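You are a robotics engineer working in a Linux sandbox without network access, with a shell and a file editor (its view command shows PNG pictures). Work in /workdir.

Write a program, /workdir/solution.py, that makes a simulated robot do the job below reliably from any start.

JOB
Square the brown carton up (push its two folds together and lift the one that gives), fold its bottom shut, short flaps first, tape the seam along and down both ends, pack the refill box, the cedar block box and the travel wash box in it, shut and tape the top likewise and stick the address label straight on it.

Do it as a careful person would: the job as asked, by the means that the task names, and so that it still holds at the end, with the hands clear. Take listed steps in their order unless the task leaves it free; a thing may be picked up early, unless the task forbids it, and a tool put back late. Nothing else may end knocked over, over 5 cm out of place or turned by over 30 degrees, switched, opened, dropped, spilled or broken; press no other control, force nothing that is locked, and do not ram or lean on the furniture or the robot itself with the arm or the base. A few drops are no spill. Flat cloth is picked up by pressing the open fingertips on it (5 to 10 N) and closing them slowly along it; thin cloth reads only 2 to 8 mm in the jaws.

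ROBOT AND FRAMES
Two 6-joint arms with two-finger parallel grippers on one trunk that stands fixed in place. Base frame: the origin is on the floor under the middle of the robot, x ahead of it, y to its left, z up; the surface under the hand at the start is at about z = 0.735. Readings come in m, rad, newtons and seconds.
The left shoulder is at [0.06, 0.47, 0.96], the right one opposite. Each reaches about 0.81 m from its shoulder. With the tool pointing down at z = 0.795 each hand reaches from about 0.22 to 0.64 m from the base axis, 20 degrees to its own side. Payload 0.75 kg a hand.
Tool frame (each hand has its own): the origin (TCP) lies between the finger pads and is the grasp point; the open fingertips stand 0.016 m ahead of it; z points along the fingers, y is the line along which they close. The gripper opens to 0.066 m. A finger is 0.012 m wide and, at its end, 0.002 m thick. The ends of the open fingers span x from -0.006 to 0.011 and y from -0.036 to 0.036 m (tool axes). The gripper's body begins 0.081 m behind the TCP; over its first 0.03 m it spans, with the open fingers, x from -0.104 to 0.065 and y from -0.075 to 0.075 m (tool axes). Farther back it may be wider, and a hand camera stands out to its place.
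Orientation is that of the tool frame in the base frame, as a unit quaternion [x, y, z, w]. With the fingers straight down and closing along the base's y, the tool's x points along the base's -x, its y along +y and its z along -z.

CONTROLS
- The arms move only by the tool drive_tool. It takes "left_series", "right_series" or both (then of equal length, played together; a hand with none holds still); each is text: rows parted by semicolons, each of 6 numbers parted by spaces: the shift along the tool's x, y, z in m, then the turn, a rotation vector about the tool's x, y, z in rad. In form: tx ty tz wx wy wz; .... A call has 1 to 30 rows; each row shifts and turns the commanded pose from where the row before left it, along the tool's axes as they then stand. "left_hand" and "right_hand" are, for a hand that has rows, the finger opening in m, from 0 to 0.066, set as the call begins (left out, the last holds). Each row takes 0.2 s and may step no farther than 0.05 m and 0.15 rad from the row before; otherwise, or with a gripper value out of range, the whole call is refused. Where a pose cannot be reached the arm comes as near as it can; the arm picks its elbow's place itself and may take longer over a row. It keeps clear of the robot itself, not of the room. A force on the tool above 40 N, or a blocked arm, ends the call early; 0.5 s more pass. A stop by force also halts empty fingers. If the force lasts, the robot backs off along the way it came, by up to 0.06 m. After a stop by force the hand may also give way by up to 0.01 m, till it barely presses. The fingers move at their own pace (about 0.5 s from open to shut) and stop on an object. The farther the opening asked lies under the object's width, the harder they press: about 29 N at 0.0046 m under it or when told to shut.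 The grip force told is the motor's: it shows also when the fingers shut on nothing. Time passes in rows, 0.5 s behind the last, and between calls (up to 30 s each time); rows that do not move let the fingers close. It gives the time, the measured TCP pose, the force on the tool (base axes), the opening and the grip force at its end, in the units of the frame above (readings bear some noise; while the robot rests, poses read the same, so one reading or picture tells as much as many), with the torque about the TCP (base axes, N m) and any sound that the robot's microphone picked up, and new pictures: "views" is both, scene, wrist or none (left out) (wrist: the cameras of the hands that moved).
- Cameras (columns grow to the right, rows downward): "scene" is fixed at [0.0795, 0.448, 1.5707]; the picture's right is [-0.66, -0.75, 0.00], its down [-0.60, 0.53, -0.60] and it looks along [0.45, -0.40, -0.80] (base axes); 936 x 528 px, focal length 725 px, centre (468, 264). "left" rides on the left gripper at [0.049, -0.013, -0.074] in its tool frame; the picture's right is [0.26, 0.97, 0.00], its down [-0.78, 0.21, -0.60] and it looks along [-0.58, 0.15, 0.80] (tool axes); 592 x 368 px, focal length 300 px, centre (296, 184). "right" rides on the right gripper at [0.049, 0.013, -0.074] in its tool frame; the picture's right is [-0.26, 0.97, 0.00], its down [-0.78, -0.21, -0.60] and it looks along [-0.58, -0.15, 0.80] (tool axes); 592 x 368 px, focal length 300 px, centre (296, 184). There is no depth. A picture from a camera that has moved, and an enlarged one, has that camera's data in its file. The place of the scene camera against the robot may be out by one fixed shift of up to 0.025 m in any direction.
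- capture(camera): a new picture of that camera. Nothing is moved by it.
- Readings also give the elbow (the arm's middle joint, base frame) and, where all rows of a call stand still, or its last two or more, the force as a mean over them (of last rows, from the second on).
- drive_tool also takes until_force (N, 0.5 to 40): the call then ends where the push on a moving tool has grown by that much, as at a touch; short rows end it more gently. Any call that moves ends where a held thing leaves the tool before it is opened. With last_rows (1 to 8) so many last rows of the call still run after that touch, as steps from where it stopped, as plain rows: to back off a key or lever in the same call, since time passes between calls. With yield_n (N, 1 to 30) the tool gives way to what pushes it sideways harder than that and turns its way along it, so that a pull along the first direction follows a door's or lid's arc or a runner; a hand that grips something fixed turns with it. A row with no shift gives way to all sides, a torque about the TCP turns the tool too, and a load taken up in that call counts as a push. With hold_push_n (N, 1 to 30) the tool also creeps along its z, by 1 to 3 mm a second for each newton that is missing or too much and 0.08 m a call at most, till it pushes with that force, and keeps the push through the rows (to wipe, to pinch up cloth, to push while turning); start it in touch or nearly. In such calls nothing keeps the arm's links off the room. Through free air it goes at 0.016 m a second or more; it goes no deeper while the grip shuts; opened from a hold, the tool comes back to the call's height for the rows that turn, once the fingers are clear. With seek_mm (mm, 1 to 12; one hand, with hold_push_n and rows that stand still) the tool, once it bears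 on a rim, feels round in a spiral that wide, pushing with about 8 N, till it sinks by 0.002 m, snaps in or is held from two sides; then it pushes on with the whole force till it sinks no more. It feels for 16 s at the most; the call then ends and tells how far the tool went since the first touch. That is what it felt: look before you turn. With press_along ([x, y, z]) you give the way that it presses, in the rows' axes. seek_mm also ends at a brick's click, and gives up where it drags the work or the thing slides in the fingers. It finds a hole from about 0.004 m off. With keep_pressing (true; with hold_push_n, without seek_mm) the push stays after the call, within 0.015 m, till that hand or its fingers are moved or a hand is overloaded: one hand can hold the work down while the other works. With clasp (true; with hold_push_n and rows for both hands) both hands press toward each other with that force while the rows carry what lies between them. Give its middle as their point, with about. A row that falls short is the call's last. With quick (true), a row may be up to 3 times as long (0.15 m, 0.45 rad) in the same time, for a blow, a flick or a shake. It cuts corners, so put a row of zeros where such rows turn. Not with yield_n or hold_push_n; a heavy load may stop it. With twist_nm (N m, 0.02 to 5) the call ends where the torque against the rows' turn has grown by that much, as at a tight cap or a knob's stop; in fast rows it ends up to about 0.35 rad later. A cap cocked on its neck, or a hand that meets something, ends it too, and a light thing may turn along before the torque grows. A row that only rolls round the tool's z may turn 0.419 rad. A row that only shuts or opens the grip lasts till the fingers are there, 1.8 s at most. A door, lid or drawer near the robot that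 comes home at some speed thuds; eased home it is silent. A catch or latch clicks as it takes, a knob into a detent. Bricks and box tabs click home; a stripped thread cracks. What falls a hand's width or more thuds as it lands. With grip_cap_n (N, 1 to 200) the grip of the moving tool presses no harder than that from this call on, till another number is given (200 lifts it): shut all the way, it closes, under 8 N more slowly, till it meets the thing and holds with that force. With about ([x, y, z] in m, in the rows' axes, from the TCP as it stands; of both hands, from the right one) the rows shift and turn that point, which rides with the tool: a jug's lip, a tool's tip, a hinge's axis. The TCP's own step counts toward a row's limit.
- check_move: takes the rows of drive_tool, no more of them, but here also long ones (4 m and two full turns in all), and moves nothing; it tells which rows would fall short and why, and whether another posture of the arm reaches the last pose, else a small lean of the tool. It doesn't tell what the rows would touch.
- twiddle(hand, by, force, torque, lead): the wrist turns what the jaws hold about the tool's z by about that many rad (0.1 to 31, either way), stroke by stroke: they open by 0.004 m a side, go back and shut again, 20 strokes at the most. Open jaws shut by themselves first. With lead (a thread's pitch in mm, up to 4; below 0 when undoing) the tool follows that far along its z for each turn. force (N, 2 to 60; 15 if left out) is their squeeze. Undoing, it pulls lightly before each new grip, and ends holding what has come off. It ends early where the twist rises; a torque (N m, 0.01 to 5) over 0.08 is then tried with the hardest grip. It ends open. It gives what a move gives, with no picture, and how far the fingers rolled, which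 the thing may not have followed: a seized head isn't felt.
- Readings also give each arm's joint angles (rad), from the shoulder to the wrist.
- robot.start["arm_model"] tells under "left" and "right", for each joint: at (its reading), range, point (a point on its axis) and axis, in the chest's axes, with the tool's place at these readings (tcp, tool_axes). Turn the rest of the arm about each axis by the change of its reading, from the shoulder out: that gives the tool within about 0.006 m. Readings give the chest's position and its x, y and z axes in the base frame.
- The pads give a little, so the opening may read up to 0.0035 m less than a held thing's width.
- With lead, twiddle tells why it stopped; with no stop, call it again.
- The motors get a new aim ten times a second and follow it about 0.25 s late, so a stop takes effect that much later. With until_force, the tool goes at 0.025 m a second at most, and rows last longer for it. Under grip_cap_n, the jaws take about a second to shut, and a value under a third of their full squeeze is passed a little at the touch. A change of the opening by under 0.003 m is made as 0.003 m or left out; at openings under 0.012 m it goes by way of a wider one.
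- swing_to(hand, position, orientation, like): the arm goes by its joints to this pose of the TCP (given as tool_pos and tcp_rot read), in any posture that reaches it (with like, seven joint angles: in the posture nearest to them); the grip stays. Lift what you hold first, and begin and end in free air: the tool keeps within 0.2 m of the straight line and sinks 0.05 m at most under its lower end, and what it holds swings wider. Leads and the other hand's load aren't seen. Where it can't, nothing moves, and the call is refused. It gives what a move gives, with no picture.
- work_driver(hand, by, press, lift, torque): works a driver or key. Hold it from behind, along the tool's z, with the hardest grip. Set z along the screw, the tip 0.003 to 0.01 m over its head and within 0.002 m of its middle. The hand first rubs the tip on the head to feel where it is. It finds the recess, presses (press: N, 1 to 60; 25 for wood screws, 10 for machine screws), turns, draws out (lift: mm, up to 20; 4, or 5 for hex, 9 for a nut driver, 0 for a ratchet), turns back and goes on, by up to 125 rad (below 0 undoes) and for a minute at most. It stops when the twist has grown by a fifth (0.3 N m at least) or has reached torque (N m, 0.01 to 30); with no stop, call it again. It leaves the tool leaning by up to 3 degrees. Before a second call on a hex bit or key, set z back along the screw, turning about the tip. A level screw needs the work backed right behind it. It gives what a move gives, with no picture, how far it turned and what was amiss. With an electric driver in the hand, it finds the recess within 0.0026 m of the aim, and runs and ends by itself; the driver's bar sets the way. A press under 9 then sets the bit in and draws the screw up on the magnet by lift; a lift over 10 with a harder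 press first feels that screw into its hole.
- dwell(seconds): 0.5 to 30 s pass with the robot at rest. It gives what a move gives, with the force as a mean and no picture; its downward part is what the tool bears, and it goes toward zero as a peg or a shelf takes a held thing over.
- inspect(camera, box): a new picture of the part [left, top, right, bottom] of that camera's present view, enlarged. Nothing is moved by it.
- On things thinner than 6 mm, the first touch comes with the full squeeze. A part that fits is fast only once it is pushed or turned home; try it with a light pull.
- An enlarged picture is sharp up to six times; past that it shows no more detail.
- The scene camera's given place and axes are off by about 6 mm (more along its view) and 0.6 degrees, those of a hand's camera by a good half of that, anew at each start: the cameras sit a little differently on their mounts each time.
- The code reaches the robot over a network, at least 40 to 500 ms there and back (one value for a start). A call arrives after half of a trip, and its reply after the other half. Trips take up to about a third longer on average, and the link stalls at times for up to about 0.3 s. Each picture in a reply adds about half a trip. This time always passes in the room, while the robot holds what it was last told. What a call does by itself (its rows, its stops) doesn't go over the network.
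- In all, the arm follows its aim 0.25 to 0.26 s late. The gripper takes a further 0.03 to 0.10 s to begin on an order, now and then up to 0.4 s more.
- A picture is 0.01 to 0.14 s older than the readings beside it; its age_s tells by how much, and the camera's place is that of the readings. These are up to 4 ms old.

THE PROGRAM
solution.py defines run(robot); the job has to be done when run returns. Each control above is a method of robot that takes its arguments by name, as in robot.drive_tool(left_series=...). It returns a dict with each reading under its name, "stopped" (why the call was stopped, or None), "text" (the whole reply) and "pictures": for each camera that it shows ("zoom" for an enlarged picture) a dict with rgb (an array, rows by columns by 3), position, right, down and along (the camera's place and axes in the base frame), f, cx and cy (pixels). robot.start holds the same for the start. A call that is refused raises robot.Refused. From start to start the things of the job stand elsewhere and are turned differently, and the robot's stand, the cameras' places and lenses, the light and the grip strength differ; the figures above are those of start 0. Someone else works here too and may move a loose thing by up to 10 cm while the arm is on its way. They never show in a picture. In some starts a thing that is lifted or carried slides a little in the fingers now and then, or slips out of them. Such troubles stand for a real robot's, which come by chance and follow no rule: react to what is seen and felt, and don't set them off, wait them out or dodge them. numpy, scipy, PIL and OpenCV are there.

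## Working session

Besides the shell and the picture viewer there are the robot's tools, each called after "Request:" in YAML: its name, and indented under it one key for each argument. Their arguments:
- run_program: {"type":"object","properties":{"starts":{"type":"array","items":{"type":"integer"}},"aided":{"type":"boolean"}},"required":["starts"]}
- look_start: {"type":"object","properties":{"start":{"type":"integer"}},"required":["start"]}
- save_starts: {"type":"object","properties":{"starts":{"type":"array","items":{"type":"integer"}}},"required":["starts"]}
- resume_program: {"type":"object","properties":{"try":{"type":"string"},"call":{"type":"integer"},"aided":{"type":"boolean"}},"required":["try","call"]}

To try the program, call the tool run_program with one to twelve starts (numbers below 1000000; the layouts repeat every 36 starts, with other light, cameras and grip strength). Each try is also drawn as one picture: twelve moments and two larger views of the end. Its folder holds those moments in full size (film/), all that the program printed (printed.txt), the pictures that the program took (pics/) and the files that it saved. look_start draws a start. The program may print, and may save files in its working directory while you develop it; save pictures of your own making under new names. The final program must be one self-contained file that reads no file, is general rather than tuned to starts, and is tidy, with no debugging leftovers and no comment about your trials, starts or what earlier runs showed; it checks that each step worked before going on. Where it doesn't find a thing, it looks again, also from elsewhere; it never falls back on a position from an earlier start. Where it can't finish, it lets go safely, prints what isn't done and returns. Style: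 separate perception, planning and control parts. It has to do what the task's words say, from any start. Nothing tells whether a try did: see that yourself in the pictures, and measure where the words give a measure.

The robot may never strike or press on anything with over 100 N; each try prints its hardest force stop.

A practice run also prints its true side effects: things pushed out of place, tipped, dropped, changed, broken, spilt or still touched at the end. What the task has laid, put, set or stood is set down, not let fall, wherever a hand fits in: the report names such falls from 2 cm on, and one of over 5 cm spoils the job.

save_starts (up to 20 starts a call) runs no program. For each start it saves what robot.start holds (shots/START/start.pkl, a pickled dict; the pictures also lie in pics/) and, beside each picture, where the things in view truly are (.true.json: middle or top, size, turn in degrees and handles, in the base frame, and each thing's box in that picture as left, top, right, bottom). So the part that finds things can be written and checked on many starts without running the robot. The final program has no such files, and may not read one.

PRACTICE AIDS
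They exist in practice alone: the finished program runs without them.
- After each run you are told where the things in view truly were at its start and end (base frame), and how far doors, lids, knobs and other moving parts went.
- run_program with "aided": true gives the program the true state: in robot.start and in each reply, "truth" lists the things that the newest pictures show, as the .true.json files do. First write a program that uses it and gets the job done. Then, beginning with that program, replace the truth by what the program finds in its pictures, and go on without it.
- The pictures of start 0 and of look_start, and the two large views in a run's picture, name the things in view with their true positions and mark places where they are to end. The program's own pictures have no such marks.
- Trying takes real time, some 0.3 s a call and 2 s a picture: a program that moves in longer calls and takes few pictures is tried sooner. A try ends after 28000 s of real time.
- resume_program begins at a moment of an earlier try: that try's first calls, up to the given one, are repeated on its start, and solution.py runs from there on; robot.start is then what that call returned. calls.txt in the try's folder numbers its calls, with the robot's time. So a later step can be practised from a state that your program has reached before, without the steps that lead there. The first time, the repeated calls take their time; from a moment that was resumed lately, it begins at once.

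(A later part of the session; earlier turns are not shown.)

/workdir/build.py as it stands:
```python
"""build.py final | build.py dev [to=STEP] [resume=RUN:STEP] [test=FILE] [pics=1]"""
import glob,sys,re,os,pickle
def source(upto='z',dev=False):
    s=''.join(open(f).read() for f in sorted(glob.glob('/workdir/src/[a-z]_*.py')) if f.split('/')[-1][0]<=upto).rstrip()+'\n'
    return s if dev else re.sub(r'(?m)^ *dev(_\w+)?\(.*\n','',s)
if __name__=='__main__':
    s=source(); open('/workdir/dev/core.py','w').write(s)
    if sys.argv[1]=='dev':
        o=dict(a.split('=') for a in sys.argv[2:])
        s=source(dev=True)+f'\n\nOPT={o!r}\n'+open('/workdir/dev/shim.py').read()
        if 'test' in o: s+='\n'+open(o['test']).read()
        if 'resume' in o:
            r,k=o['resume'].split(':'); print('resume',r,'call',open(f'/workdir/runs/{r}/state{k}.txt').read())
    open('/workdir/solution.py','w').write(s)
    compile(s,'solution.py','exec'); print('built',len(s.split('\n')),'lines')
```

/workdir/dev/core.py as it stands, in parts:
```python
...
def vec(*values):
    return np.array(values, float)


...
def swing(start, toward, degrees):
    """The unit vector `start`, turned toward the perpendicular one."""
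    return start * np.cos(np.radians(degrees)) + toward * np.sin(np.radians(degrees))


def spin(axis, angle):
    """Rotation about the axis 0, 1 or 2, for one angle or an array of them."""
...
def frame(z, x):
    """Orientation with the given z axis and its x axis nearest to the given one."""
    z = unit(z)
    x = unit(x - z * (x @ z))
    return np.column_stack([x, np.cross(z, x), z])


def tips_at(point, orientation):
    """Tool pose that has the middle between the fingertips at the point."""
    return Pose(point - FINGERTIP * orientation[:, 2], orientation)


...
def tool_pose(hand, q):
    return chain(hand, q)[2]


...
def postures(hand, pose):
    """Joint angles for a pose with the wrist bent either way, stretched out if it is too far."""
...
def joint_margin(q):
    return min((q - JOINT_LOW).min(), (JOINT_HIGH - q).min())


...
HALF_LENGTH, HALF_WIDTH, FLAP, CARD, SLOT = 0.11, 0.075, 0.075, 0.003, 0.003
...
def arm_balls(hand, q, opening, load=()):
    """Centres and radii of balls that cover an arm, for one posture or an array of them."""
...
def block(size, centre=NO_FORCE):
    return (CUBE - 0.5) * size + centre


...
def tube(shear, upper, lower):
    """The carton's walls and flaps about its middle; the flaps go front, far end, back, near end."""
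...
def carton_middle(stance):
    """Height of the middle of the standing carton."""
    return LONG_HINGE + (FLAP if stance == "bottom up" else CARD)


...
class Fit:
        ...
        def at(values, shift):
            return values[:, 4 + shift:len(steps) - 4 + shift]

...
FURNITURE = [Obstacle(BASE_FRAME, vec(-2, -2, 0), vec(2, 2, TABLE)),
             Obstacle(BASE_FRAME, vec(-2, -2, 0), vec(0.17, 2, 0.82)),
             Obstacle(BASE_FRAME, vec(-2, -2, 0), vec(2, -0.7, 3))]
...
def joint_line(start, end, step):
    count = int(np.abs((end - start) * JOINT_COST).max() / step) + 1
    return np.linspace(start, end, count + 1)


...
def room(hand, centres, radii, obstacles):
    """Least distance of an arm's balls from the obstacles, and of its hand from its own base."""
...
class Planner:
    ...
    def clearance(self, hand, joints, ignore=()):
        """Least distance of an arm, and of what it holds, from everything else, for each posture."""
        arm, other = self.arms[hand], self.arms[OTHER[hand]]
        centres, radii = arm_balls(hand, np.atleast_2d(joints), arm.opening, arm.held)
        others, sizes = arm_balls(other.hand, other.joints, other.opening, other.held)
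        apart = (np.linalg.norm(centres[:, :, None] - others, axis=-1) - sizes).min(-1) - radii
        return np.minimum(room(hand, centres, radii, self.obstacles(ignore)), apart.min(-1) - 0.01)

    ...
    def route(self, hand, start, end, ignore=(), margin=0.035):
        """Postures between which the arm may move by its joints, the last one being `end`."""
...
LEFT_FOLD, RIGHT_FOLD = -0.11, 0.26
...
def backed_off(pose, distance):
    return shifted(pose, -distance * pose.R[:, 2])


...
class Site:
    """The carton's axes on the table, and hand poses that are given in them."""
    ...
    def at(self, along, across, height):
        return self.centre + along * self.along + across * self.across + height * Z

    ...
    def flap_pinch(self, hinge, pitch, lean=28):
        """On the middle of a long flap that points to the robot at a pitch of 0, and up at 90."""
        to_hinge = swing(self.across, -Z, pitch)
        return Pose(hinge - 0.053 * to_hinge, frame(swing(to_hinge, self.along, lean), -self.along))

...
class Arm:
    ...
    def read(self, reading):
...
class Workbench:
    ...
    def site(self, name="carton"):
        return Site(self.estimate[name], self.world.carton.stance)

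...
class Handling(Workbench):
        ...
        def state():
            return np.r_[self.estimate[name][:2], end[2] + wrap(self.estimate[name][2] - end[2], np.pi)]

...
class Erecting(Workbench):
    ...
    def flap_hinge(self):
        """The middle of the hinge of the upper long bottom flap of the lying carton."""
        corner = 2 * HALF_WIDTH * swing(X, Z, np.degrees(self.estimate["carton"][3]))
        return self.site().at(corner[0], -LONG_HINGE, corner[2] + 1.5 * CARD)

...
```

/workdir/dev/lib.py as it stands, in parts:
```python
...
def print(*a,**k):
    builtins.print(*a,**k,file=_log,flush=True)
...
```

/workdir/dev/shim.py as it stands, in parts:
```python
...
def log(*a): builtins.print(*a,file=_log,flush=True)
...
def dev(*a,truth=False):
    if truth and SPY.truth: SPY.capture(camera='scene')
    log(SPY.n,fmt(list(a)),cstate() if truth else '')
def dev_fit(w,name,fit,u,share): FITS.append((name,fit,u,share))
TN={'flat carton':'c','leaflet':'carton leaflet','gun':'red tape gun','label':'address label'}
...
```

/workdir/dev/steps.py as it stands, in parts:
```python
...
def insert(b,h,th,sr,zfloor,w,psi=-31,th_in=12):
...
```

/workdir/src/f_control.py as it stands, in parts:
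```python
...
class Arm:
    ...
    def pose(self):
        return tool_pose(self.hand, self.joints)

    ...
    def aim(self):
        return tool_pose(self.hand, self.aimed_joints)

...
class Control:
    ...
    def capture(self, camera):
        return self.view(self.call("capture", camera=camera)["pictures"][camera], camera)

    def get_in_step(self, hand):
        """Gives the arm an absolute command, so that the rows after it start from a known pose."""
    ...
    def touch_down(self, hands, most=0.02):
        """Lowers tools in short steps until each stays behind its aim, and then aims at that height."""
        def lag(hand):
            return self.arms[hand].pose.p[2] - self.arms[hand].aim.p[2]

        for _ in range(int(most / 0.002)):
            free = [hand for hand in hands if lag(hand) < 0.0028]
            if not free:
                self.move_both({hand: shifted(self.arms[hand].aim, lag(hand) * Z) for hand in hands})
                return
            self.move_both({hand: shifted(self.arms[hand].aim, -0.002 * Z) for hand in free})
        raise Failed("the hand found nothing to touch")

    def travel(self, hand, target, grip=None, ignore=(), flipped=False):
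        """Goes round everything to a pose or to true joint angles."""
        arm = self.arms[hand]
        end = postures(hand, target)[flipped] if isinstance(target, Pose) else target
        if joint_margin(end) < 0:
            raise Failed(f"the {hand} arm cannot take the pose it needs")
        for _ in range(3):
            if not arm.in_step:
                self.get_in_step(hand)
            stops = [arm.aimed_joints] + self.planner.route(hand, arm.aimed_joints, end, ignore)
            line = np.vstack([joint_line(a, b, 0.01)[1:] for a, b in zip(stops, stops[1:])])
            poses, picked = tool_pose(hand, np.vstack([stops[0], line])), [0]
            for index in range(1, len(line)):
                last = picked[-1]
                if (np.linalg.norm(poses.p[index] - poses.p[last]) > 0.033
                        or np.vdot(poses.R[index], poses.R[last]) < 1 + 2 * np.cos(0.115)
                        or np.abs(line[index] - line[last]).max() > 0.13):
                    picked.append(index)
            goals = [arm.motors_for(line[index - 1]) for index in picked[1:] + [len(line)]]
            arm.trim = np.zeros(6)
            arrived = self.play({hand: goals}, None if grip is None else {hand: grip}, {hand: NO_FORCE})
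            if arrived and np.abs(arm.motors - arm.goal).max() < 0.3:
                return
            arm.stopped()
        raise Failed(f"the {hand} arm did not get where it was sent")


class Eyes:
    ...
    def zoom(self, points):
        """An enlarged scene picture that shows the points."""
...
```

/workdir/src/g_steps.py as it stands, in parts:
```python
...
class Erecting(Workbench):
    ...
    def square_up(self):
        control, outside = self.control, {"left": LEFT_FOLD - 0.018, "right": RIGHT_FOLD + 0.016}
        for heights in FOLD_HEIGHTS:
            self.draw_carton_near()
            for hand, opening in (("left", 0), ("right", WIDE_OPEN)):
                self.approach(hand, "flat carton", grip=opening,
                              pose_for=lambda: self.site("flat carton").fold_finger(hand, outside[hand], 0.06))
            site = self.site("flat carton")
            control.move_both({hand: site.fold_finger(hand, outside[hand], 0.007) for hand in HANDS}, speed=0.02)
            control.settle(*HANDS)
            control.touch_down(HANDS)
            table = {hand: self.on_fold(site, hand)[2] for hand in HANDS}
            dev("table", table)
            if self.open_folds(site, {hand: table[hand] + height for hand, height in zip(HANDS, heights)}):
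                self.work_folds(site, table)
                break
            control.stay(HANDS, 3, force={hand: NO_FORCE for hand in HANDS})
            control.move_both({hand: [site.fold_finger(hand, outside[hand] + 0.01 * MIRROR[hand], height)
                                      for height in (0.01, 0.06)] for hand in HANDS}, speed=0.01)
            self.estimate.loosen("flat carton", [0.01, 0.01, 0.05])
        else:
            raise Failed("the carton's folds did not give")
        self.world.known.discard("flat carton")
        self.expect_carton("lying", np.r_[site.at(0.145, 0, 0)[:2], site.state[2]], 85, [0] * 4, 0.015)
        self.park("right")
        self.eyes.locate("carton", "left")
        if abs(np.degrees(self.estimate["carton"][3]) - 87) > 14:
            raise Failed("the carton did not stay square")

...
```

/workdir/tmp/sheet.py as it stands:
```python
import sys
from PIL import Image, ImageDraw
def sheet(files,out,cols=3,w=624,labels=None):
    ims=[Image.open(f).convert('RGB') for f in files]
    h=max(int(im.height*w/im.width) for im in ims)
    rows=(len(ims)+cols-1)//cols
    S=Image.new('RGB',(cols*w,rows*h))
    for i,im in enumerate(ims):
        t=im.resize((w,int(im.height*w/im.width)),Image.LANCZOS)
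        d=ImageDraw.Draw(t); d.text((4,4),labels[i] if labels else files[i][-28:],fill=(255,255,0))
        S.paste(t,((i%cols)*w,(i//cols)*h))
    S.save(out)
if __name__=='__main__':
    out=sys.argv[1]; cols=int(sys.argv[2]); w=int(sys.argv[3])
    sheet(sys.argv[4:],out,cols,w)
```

View /workdir/tmp/s1.png

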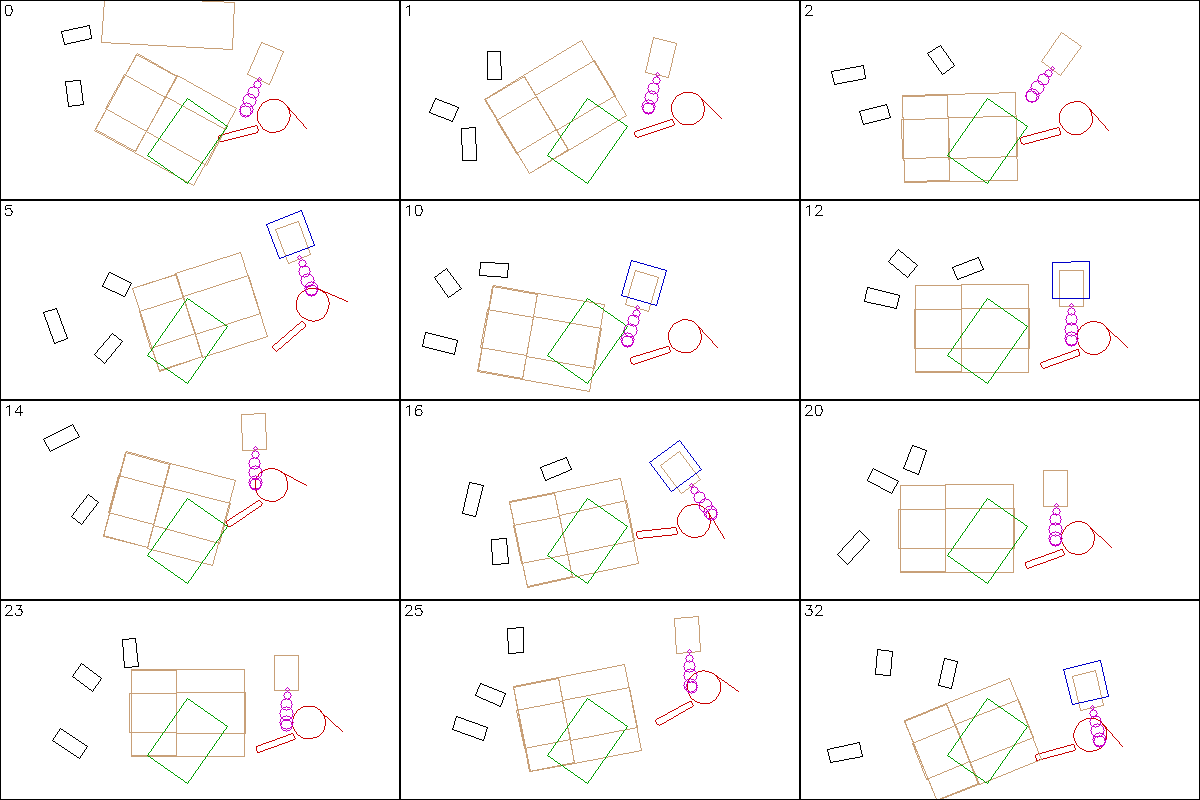

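```bash
cd /workdir && python3 tmp/sheet.py tmp/s1.png 3 500 runs/078_start26/fits/0124* runs/078_start26/fits/0127* runs/078_start26/fits/0130* runs/078_start0/fits/0116* runs/078_start4/fits/0131* runs/078_start4/fits/0125*
```

```text
(no output)
```

View /workdir/tmp/s1.png

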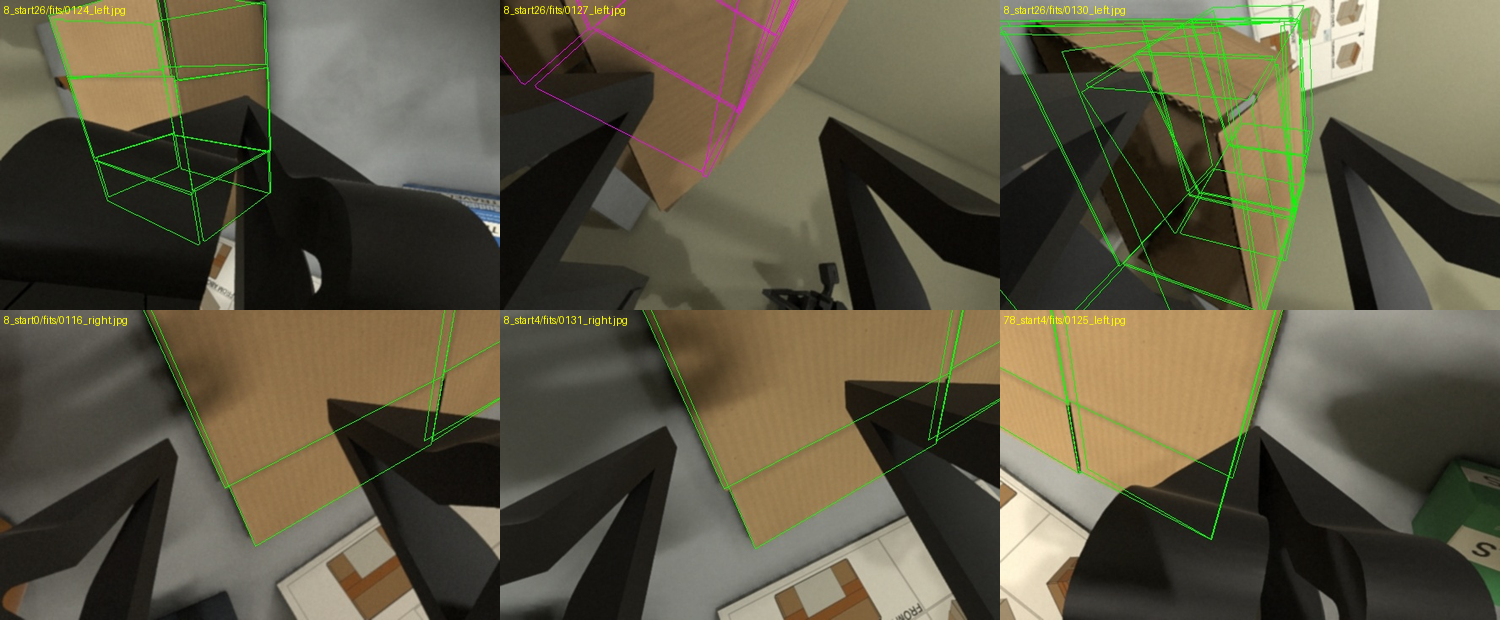

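```bash
cd /workdir && cat > tmp/load.py <<'E'
"""exec this, then load(run,k) -> job"""
import sys,pickle; sys.path.insert(0,'/workdir'); import build; exec(build.source())
np.set_printoptions(precision=3,suppress=True,linewidth=200)
SPY=None
class Un(pickle.Unpickler):
    def persistent_load(s,k): return globals()[k]
def load(r,k): return Un(open(f'/workdir/runs/{r}/state{k}.pkl','rb')).load()[0]
E
cat > tmp/dbg.py <<'E'
exec(open('/workdir/tmp/load.py').read())
for r in('078_start26','078_start3'):
    j=load(r,2); a=j.arms['left']; P=backed_off(j.site().flap_pinch(j.flap_hinge()-0.012*Z,15),0.06)
    print(j.estimate['carton'],j.flap_hinge(),P.p,P.R[:,2])
    end=postures('left',P)[0]; st=[a.aimed_joints]+j.planner.route('left',a.aimed_joints,end)
    print(np.array(st))
    L=np.vstack([joint_line(x,y,0.15) for x,y in zip(st,st[1:])]); print(np.c_[tool_pose('left',L).p,j.planner.clearance('left',L)])
E
python3 tmp/dbg.py
```

```text
[ 0.428 -0.018 -1.565  1.458  0.     0.    -0.002 -0.002] [ 0.363 -0.035  0.889] [ 0.26  -0.008  0.904] [ 0.856 -0.464 -0.229]
[[ 0.369  0.123  1.759  0.638  1.356 -0.188]
 [ 1.128  0.211  1.826 -1.278  1.26   0.689]
 [ 1.495  0.534  1.955 -1.901  1.045  1.065]]
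[[ 0.367  0.227  0.996  0.153]
 [ 0.355  0.238  0.968  0.148]
 [ 0.351  0.252  0.949  0.155]
 [ 0.357  0.262  0.941  0.153]
 [ 0.369  0.266  0.943  0.136]
 [ 0.384  0.26   0.955  0.122]
 [ 0.398  0.241  0.974  0.111]
 [ 0.406  0.211  1.     0.104]
 [ 0.404  0.169  1.029  0.103]
 [ 0.404  0.169  1.029  0.103]
 [ 0.385  0.12   1.006  0.067]
 [ 0.354  0.072  0.977  0.046]
 [ 0.312  0.028  0.943  0.033]
 [ 0.26  -0.008  0.904  0.013]]
[ 0.469 -0.117 -1.554  1.484 -0.     0.    -0.     0.   ] [ 0.404 -0.131  0.889] [ 0.301 -0.105  0.904] [ 0.861 -0.455 -0.229]
[[ 0.565  0.371  1.429  0.763  1.249  0.073]
 [ 1.25   0.575  1.404 -1.285  1.112  0.956]
 [ 1.429  0.771  1.459 -1.783  0.937  0.779]]
[[ 0.401  0.099  1.002  0.136]
 [ 0.391  0.103  0.967  0.116]
 [ 0.387  0.109  0.94   0.11 ]
 [ 0.389  0.114  0.922  0.111]
 [ 0.396  0.115  0.914  0.105]
 [ 0.404  0.109  0.914  0.088]
 [ 0.411  0.094  0.922  0.073]
 [ 0.414  0.072  0.937  0.063]
 [ 0.41   0.04   0.956  0.063]
 [ 0.396  0.002  0.979  0.072]
 [ 0.396  0.002  0.979  0.072]
 [ 0.358 -0.054  0.947  0.038]
 [ 0.301 -0.105  0.904  0.013]]
```

```bash
cd /workdir && python3 - <<'E'
p='src/f_control.py'; s=open(p).read()
s=s.replace('''        for _ in range(int(most / 0.002)):
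            free =''','''        for _ in range(int(most / 0.002)):
            dev("  lag", [(self.arms[hand].pose.p - self.arms[hand].aim.p, self.arms[hand].felt) for hand in hands])
            free =''')
s=s.replace('''        for _ in range(3):
            if not arm.in_step:
                self.get_in_step(hand)
''','''        for _ in range(3):
            if not arm.in_step:
                self.get_in_step(hand)
            arm.opening = max(arm.opening, grip or 0)
''')
open(p,'w').write(s)
p='src/g_steps.py'; s=open(p).read()
s=s.replace('''            dev("table", table)
''','''            dev("table", table)
            dev_zoom(site.at(RIGHT_FOLD, 0, 0), 0.08)
            dev_zoom(site.at(LEFT_FOLD, 0, 0), 0.08)
''')
open(p,'w').write(s)
p='dev/shim.py'; s=open(p).read()
s=s.replace("def dev_fit(","""def dev_zoom(point,size):
    if SPY.truth:
        JOB.eyes.zoom(block(np.full(3,size),point)); log(SPY.n,'  zoom')
def dev_shot(cam):
    if SPY.truth: SPY.capture(camera=cam); log(SPY.n,'  shot',cam)
def dev_fit(""")
open(p,'w').write(s)
E
python3 build.py dev resume=078_start4:1 to=2
```

```text
resume 078_start4 call 89
built 1899 lines
```

Request:
resume_program:
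  try: "078_start4"
  call: 89
  aided: true

```text
start 4: the program ran to its end; ended at 239 s after 83 calls; force stops 0; side effects: none; picture: runs/079_start4/film.png
truly, at the start (base frame, m): brown carton middle [0.343, -0.009, 0.737], turned -67.0 degrees; refill box middle [0.385, 0.213, 0.755], turned -78.0 degrees; brown carton inside top [0.288, -0.033, 0.813], turned -67.0 degrees; cedar block box middle [0.576, 0.217, 0.75], turned -126.0 degrees; travel wash box middle [0.606, -0.084, 0.752], turned 91.0 degrees; address label middle [0.592, -0.392, 0.81], turned -115.0 degrees; brown carton left top flap middle [0.421, 0.062, 0.743], turned to 0.0 degrees (shut 90.0, open 0.0); brown carton front top flap middle [0.438, 0.031, 0.737], turned to 0.0 degrees (shut 90.0, open 0.0); brown carton left wall middle [0.329, 0.023, 0.743], turned to 2.0 degrees (shut 90.0, open 0.0); brown carton back wall middle [0.402, -0.147, 0.746], turned to 178.0 degrees (shut 90.0, open 0.0); brown carton back bottom flap middle [0.306, -0.188, 0.746], turned to 0.0 degrees (shut 90.0, open 0.0); brown carton back top flap middle [0.497, -0.106, 0.746], turned to 0.0 degrees (shut 90.0, open 0.0); brown carton left bottom flap middle [0.237, -0.017, 0.743], turned to 0.0 degrees (shut 90.0, open 0.0); brown carton front bottom flap middle [0.247, -0.05, 0.737], turned to 0.0 degrees (shut 90.0, open 0.0); red tape gun middle [0.348, -0.438, 0.764], turned -69.0 degrees; label feeder middle [0.616, -0.403, 0.772], turned -115.0 degrees
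truly, at the end (base frame, m): brown carton middle [0.423, -0.113, 0.737], turned -83.0 degrees; refill box middle [0.384, 0.299, 0.755], turned -75.0 degrees; brown carton inside top [0.364, -0.121, 0.813], turned -83.0 degrees; cedar block box middle [0.576, 0.217, 0.75], turned -126.0 degrees; travel wash box middle [0.486, 0.323, 0.752], turned 107.0 degrees; address label middle [0.592, -0.392, 0.81], turned -115.0 degrees; brown carton left bottom flap middle [0.311, -0.021, 0.814], turned to -0.0 degrees (shut 90.0, open 0.0); brown carton left wall middle [0.41, -0.008, 0.814], turned to 85.1 degrees (shut 90.0, open 0.0); brown carton back bottom flap middle [0.322, -0.139, 0.89], turned to 0.0 degrees (shut 90.0, open 0.0); brown carton back wall middle [0.425, -0.126, 0.89], turned to 94.9 degrees (shut 90.0, open 0.0); brown carton left top flap middle [0.509, 0.004, 0.814], turned to 0.0 degrees (shut 90.0, open 0.0); brown carton back top flap middle [0.528, -0.113, 0.89], turned to 0.0 degrees (shut 90.0, open 0.0); brown carton front bottom flap middle [0.32, -0.126, 0.737], turned to 0.1 degrees (shut 90.0, open 0.0); red tape gun middle [0.348, -0.438, 0.764], turned -69.0 degrees; brown carton front top flap middle [0.526, -0.1, 0.737], turned to 0.0 degrees (shut 90.0, open 0.0); brown carton right bottom flap middle [0.339, -0.243, 0.813], turned to -0.0 degrees (shut 90.0, open 0.0)
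truly, parts that move: brown carton left top flap turns from 90 (shut) to 0 (open) degrees: 0 at the start, 0 to 0 on the way, 0 at the end; brown carton front top flap turns from 90 (shut) to 0 (open) degrees: 0 at the start, 0 to 0 on the way, 0 at the end; brown carton left wall turns from 90 (shut) to 0 (open) degrees: 2 at the start, 2 to 135 on the way, 85.1 at the end; brown carton back wall turns from 90 (shut) to 0 (open) degrees: 178 at the start, 45 to 178 on the way, 94.9 at the end; brown carton back bottom flap turns from 90 (shut) to 0 (open) degrees: 0 at the start, 0 to 0 on the way, 0 at the end; brown carton back top flap turns from 90 (shut) to 0 (open) degrees: 0 at the start, 0 to 0 on the way, 0 at the end; brown carton left bottom flap turns from 90 (shut) to 0 (open) degrees: 0 at the start, 0 to 0 on the way, -0 at the end; brown carton front bottom flap turns from 90 (shut) to 0 (open) degrees: 0 at the start, 0 to 0.1 on the way, 0.1 at the end
ALL DONE
```

```bash
cd /workdir && cat runs/079_start4/log.txt | cut -c1-160; ls runs/079_start4/pics | tr '\n' ' '
```

```text
92   see l fla 0.92(-8 -1 -0)
96   see r none ['flat carton']
99   see r fla 0.95(-7 -2 -0)
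102   see r none ['flat carton']
106   lag [-1.8 1.2 -1.0] [-1.2 -300.0 2.4] [-1.2 1.3 -2.1] [0.6 0.0 2.2] 
107   lag [-2.1 1.6 -2.5] [0.0 -400.0 1.7] [-1.4 1.4 -2.6] [300.0 -0.7 2.5] 
108   lag [-2.0 1.5 -2.8] [-500.0 1.2 1] [-1.4 1.4 -2.4] [500.0 300.0 2] 
109   lag [-2.0 1.2 -1.4] [-2.5 3.7 4.3] [-1.0 1.6 -1.1] [-0.9 -2.4 8.3] 
110   lag [-2.1 1.1 0.4] [-2.3 2.7 8.3] [-0.8 1.7 0.8] [-3 -4.5 13.1] 
111   lag [-2.3 1.1 2.2] [-2.6 3.7 10.8] [-0.5 1.8 2.7] [-1.9 -3.2 16.5] 
112   lag [-2.6 1.0 3.4] [-3.1 4.4 13.8] [0.3 1.6 4.8] [-3.9 -5.4 21.7] 
115 drag [63.6 41.1 -288.6] 9.7 11.2 [-8.9 -4.7 -1.7] [-0.7 -2.1 0.7] 
118   see l fla 0.92(-6 -1 -1)
119   see r none ['flat carton']
122   see l fla 0.90(-6 -1 -1)
125   see l fla 0.89(-6 -0 -1)
131   see r fla 0.89(-6 -1 -0)
137   lag [0.7 -0.9 0.6] [0.0 -200.0 400.0] [1.2 -0.5 -0.8] [-3.6 -1.9 1.1] 
138   lag [0.0 0.1 0.4] [-100.0 -100.0 1.5] [1.5 0.7 -0.3] [-2.6 -1.5 1.7] 
139   lag [1.1 -0.6 0.6] [0.0 200.0 2.4] [2.2 1.4 0.3] [-2.5 -1.8 2.4] 
140   lag [1.0 -0.5 1.5] [-300.0 -500.0 1.5] [2.1 1.2 1.0] [-2.1 -2 1.5] 
141   lag [0.2 -0.1 0.7] [-3.2 2.6 4.7] [2.1 1.4 0.7] [-2.1 -1.1 2] 
142   lag [0.9 -0.6 2.8] [-2.9 2.6 5.8] [2.2 1.7 1.9] [-1.9 -2.7 4.7] 
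143   lag [1.2 -0.6 4.7] [-6.5 3.8 10] [2.3 1.8 3.8] [-5.4 -5.1 10.8] 
144 table -0.1 -0.9 
145   zoom
146   zoom
151 pressed 371.8 [-110.1 0.0 0.8] [261.7 1.9 -0.2] 
153 push 14 0.0 [-110.0 1.0 0.5] [258.9 2.7 41.0] 
154 push 18 4.5 [-108.5 1.1 0.8] [255.7 3.4 42.5] 
156 open 30 [4.7 1.9 0.1] [0.2 1.2 1.3] C[0.414, 0.012, 0.737] y-84 t0 lw=30
158 open 60 [1.0 -3.7 2.2] [1.9 3.4 4.8] C[0.419, -0.049, 0.738] y-83 t1 lw=65
160 open 85 [4.0 -1.6 4.6] [-0.1 0.8 0.6] C[0.426, -0.109, 0.74] y-85 t2 lw=89
162 open 96 [0.9 -3.3 3.3] [0.1 -0.5 -0.6] C[0.426, -0.123, 0.74] y-84 t2 lw=100
166 over [5.3 -0.7 14.4] C[0.432, -0.105, 0.737] y-84 t0 lw=135
172   see l car 0.91(-7 0 0) [85  0  0  0  0]
=== 2 square the carton up done: call 172 t 239 cpu 2
110_left.json 110_left.png 114_left.json 114_left.png 118_right.json 118_right.png 122_right.json 122_right.png 125_right.json 125_right.png 143_left.json 143_left.png 144_right.json 144_right.png 147_left.json 147_left.png 151_left.json 151_left.png 157_right.json 157_right.png 172_zoom.json 172_zoom.png 173_zoom.json 173_zoom.png 185_scene.json 185_scene.png 187_scene.json 187_scene.png 189_scene.json 189_scene.png 191_scene.json 191_scene.png 195_scene.json 195_scene.png 202_left.json 202_left.png 
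```

```bash
cd /workdir && sed -n '125,140p' runs/078_start4/calls.txt | tr '\n' ';'; echo; sed -n '125,146p' runs/079_start4/calls.txt | tr '\n' ';'; echo; sed -n '110,130p' runs/078_start0/calls.txt | tr '\n' ';'; ls runs/078_start4; python3 tmp/sheet.py tmp/s1.png 2 700 runs/079_start4/pics/172_zoom.png runs/079_start4/pics/173_zoom.png
```

```text
125 179.7 s capture;126 180.8 s drive_tool;127 181.7 s drive_tool;128 182.8 s drive_tool;129 184.7 s drive_tool;130 185.5 s drive_tool;131 185.7 s capture;132 186.8 s drive_tool;133 187.7 s drive_tool;134 188.9 s drive_tool;135 189.8 s drive_tool;136 190.7 s drive_tool;137 191.5 s drive_tool;138 192.6 s drive_tool;139 193.7 s drive_tool;140 194.7 s drive_tool;
125 179.1 s capture;126 180.4 s drive_tool;127 181.3 s drive_tool;128 182.2 s drive_tool;129 184.3 s drive_tool;130 185.2 s drive_tool;131 185.3 s capture;132 186.4 s drive_tool;133 187.4 s drive_tool;134 188.2 s drive_tool;135 189.5 s drive_tool;136 190.4 s drive_tool;137 191.5 s drive_tool;138 192.3 s drive_tool;139 193.3 s drive_tool;140 194.2 s drive_tool;141 195.1 s drive_tool;142 196.0 s drive_tool;143 196.8 s drive_tool;144 197.7 s drive_tool;145 197.9 s inspect;146 198.2 s inspect;
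110 154.3 s capture;111 155.4 s drive_tool;112 156.3 s drive_tool;113 157.1 s drive_tool;114 160.1 s drive_tool;115 160.9 s drive_tool;116 161.1 s capture;117 162.1 s drive_tool;118 162.9 s drive_tool;119 163.8 s drive_tool;120 165.0 s drive_tool;121 165.9 s drive_tool;122 166.7 s drive_tool;123 167.6 s drive_tool;124 168.4 s drive_tool;125 169.3 s drive_tool;126 170.3 s drive_tool;127 171.2 s drive_tool;128 172.0 s drive_tool;129 172.9 s drive_tool;130 174.1 s drive_tool;calls.txt
film
film.png
fits
log.txt
pics
printed.txt
solution.py
state0.pkl
state0.txt
state1.pkl
state1.txt
state2.pkl
state2.txt
```

View /workdir/tmp/s1.png

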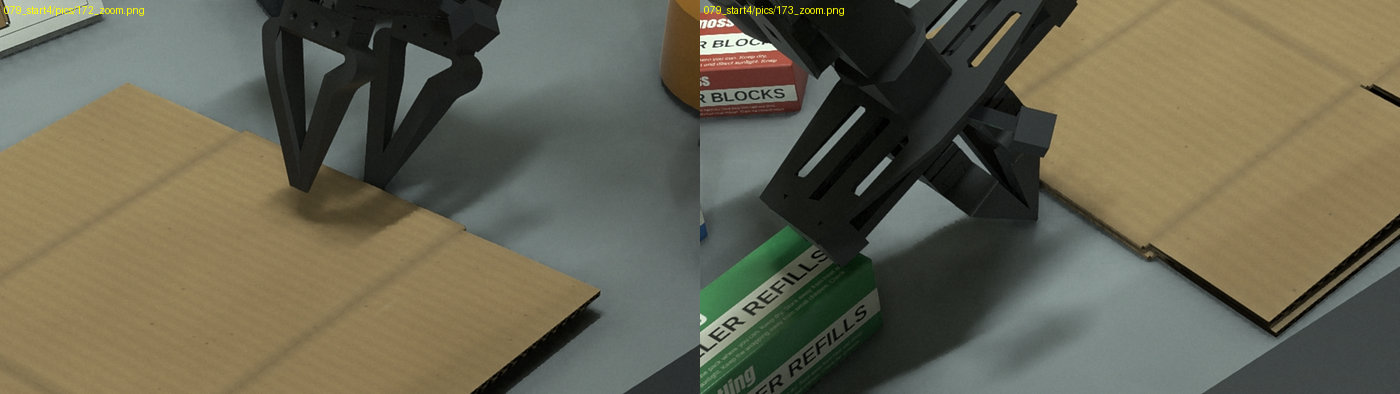

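```bash
cd /workdir && cat > tmp/dbg.py <<'E'
exec(open('/workdir/tmp/load.py').read())
def ep(s,side,angle,eta,over=0.021,r=0.05):
    flap = swing(Z, -side * s.across, angle)
    tips = s.at(over - HALF_LENGTH, side * (HALF_WIDTH + CARD / 2), s.long_hinge) + r * flap
    return tips_at(tips, frame(swing(-flap, s.along, eta), flap))
for spot in ((0.342,-0.04,-30),(0.355,0,-33),(0.37,0,-33),(0.385,0,-33)):
  s=Site(vec(spot[0],spot[1],np.radians(spot[2])),'upright')
  for eta in (70,62):
    for side in (-1,1):
        o=[]
        for a,back in ((0,.05),(0,0),(30,0),(45,0.05),(50,0),(60,0),(70,0)):
            q=postures('left',backed_off(ep(s,side,a,eta),back))[0]; c,r=arm_balls('left',q,0.03 if back else 0.003)
            # distance to other flap (upright or 35deg)
            fl=tube(np.pi/2,np.radians([35 if side==1 else 0,90,0,90]),np.zeros(4))[4 if side==1 else 6]+carton_middle('upright')*Z
            pts=np.array([fl[0]+(fl[4]-fl[0])*u+(fl[2]-fl[0])*v for u in np.linspace(0,1,20) for v in np.linspace(0,1,8)])
            pts=s.centre+pts@spin(2,s.state[2]).T
            d=(np.linalg.norm(c[:,None]-pts,axis=-1).min(1)-r).min()
            o.append('%3d/%3d/%.1f'%(room('left',c,r,FURNITURE[1:2])*1000,d*1000,min(joint_margin(q),q[4])))
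        print(spot,eta,side,' '.join(o))
E
python3 tmp/dbg.py; grep -n "reach\|#4[01]" runs/070_start26/log.txt | cut -c1-200 | head
```

```text
(0.342, -0.04, -30) 70 -1  51/128/0.8  34/105/0.7  32/ 81/0.8  41/ 84/0.9  28/ 53/0.8  21/ 45/0.6   4/ 40/0.6
(0.342, -0.04, -30) 70 1  51/ 89/0.7  34/ 81/0.8  32/ 51/0.8  41/ 53/0.8  28/ 39/0.7  17/ 35/0.6   0/ 35/0.6
(0.342, -0.04, -30) 62 -1  80/127/0.8  56/103/0.7  51/ 72/0.7  61/ 76/0.8  42/ 40/0.6  33/ 30/0.4  16/ 26/0.3
(0.342, -0.04, -30) 62 1  80/ 89/0.8  56/ 81/0.7  51/ 46/0.8  61/ 45/0.8  42/ 30/0.7  25/ 25/0.6   4/ 24/0.5
(0.355, 0, -33) 70 -1  51/128/0.9  34/105/0.8  32/ 81/0.8  41/ 84/0.7  28/ 53/0.6  25/ 45/0.4  19/ 40/0.4
(0.355, 0, -33) 70 1  51/ 89/0.6  36/ 81/0.7  33/ 51/0.8  41/ 53/0.8  29/ 39/0.8  17/ 35/0.7   0/ 35/0.6
(0.355, 0, -33) 62 -1  80/127/0.9  56/103/0.8  51/ 72/0.6  61/ 76/0.5  42/ 40/0.4  36/ 30/0.2  30/ 26/0.1
(0.355, 0, -33) 62 1  80/ 89/0.6  58/ 81/0.6  51/ 46/0.9  61/ 45/0.9  42/ 30/0.8  25/ 25/0.7   4/ 24/0.6
(0.37, 0, -33) 70 -1  51/128/0.9  34/105/0.8  32/ 81/0.8  41/ 84/0.6  28/ 53/0.5  25/ 45/0.4  22/ 40/0.3
(0.37, 0, -33) 70 1  51/ 89/0.6  42/ 81/0.7  38/ 51/0.8  41/ 53/0.8  33/ 39/0.8  21/ 35/0.7   7/ 35/0.6
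(0.37, 0, -33) 62 -1  80/127/0.8  56/103/0.8  51/ 72/0.6  61/ 76/0.5  42/ 40/0.3  36/ 30/0.2  30/ 26/0.1
(0.37, 0, -33) 62 1  80/ 89/0.6  62/ 81/0.6  53/ 46/0.9  61/ 45/0.9  43/ 30/0.8  28/ 25/0.7   9/ 24/0.6
(0.385, 0, -33) 70 -1  51/128/0.9  34/105/0.8  32/ 81/0.8  41/ 84/0.6  28/ 53/0.4  25/ 45/0.3  22/ 40/0.3
(0.385, 0, -33) 70 1  51/ 89/0.6  50/ 81/0.7  45/ 51/0.9  41/ 53/0.8  41/ 39/0.8  29/ 35/0.7  18/ 35/0.6
(0.385, 0, -33) 62 -1  80/127/0.8  56/103/0.7  51/ 72/0.6  61/ 76/0.4  42/ 40/0.2  36/ 30/0.1  30/ 26/0.0
(0.385, 0, -33) 62 1  80/ 89/0.6  68/ 81/0.6  58/ 46/0.9  61/ 45/0.9  48/ 30/0.8  34/ 25/0.7  20/ 24/0.6
```

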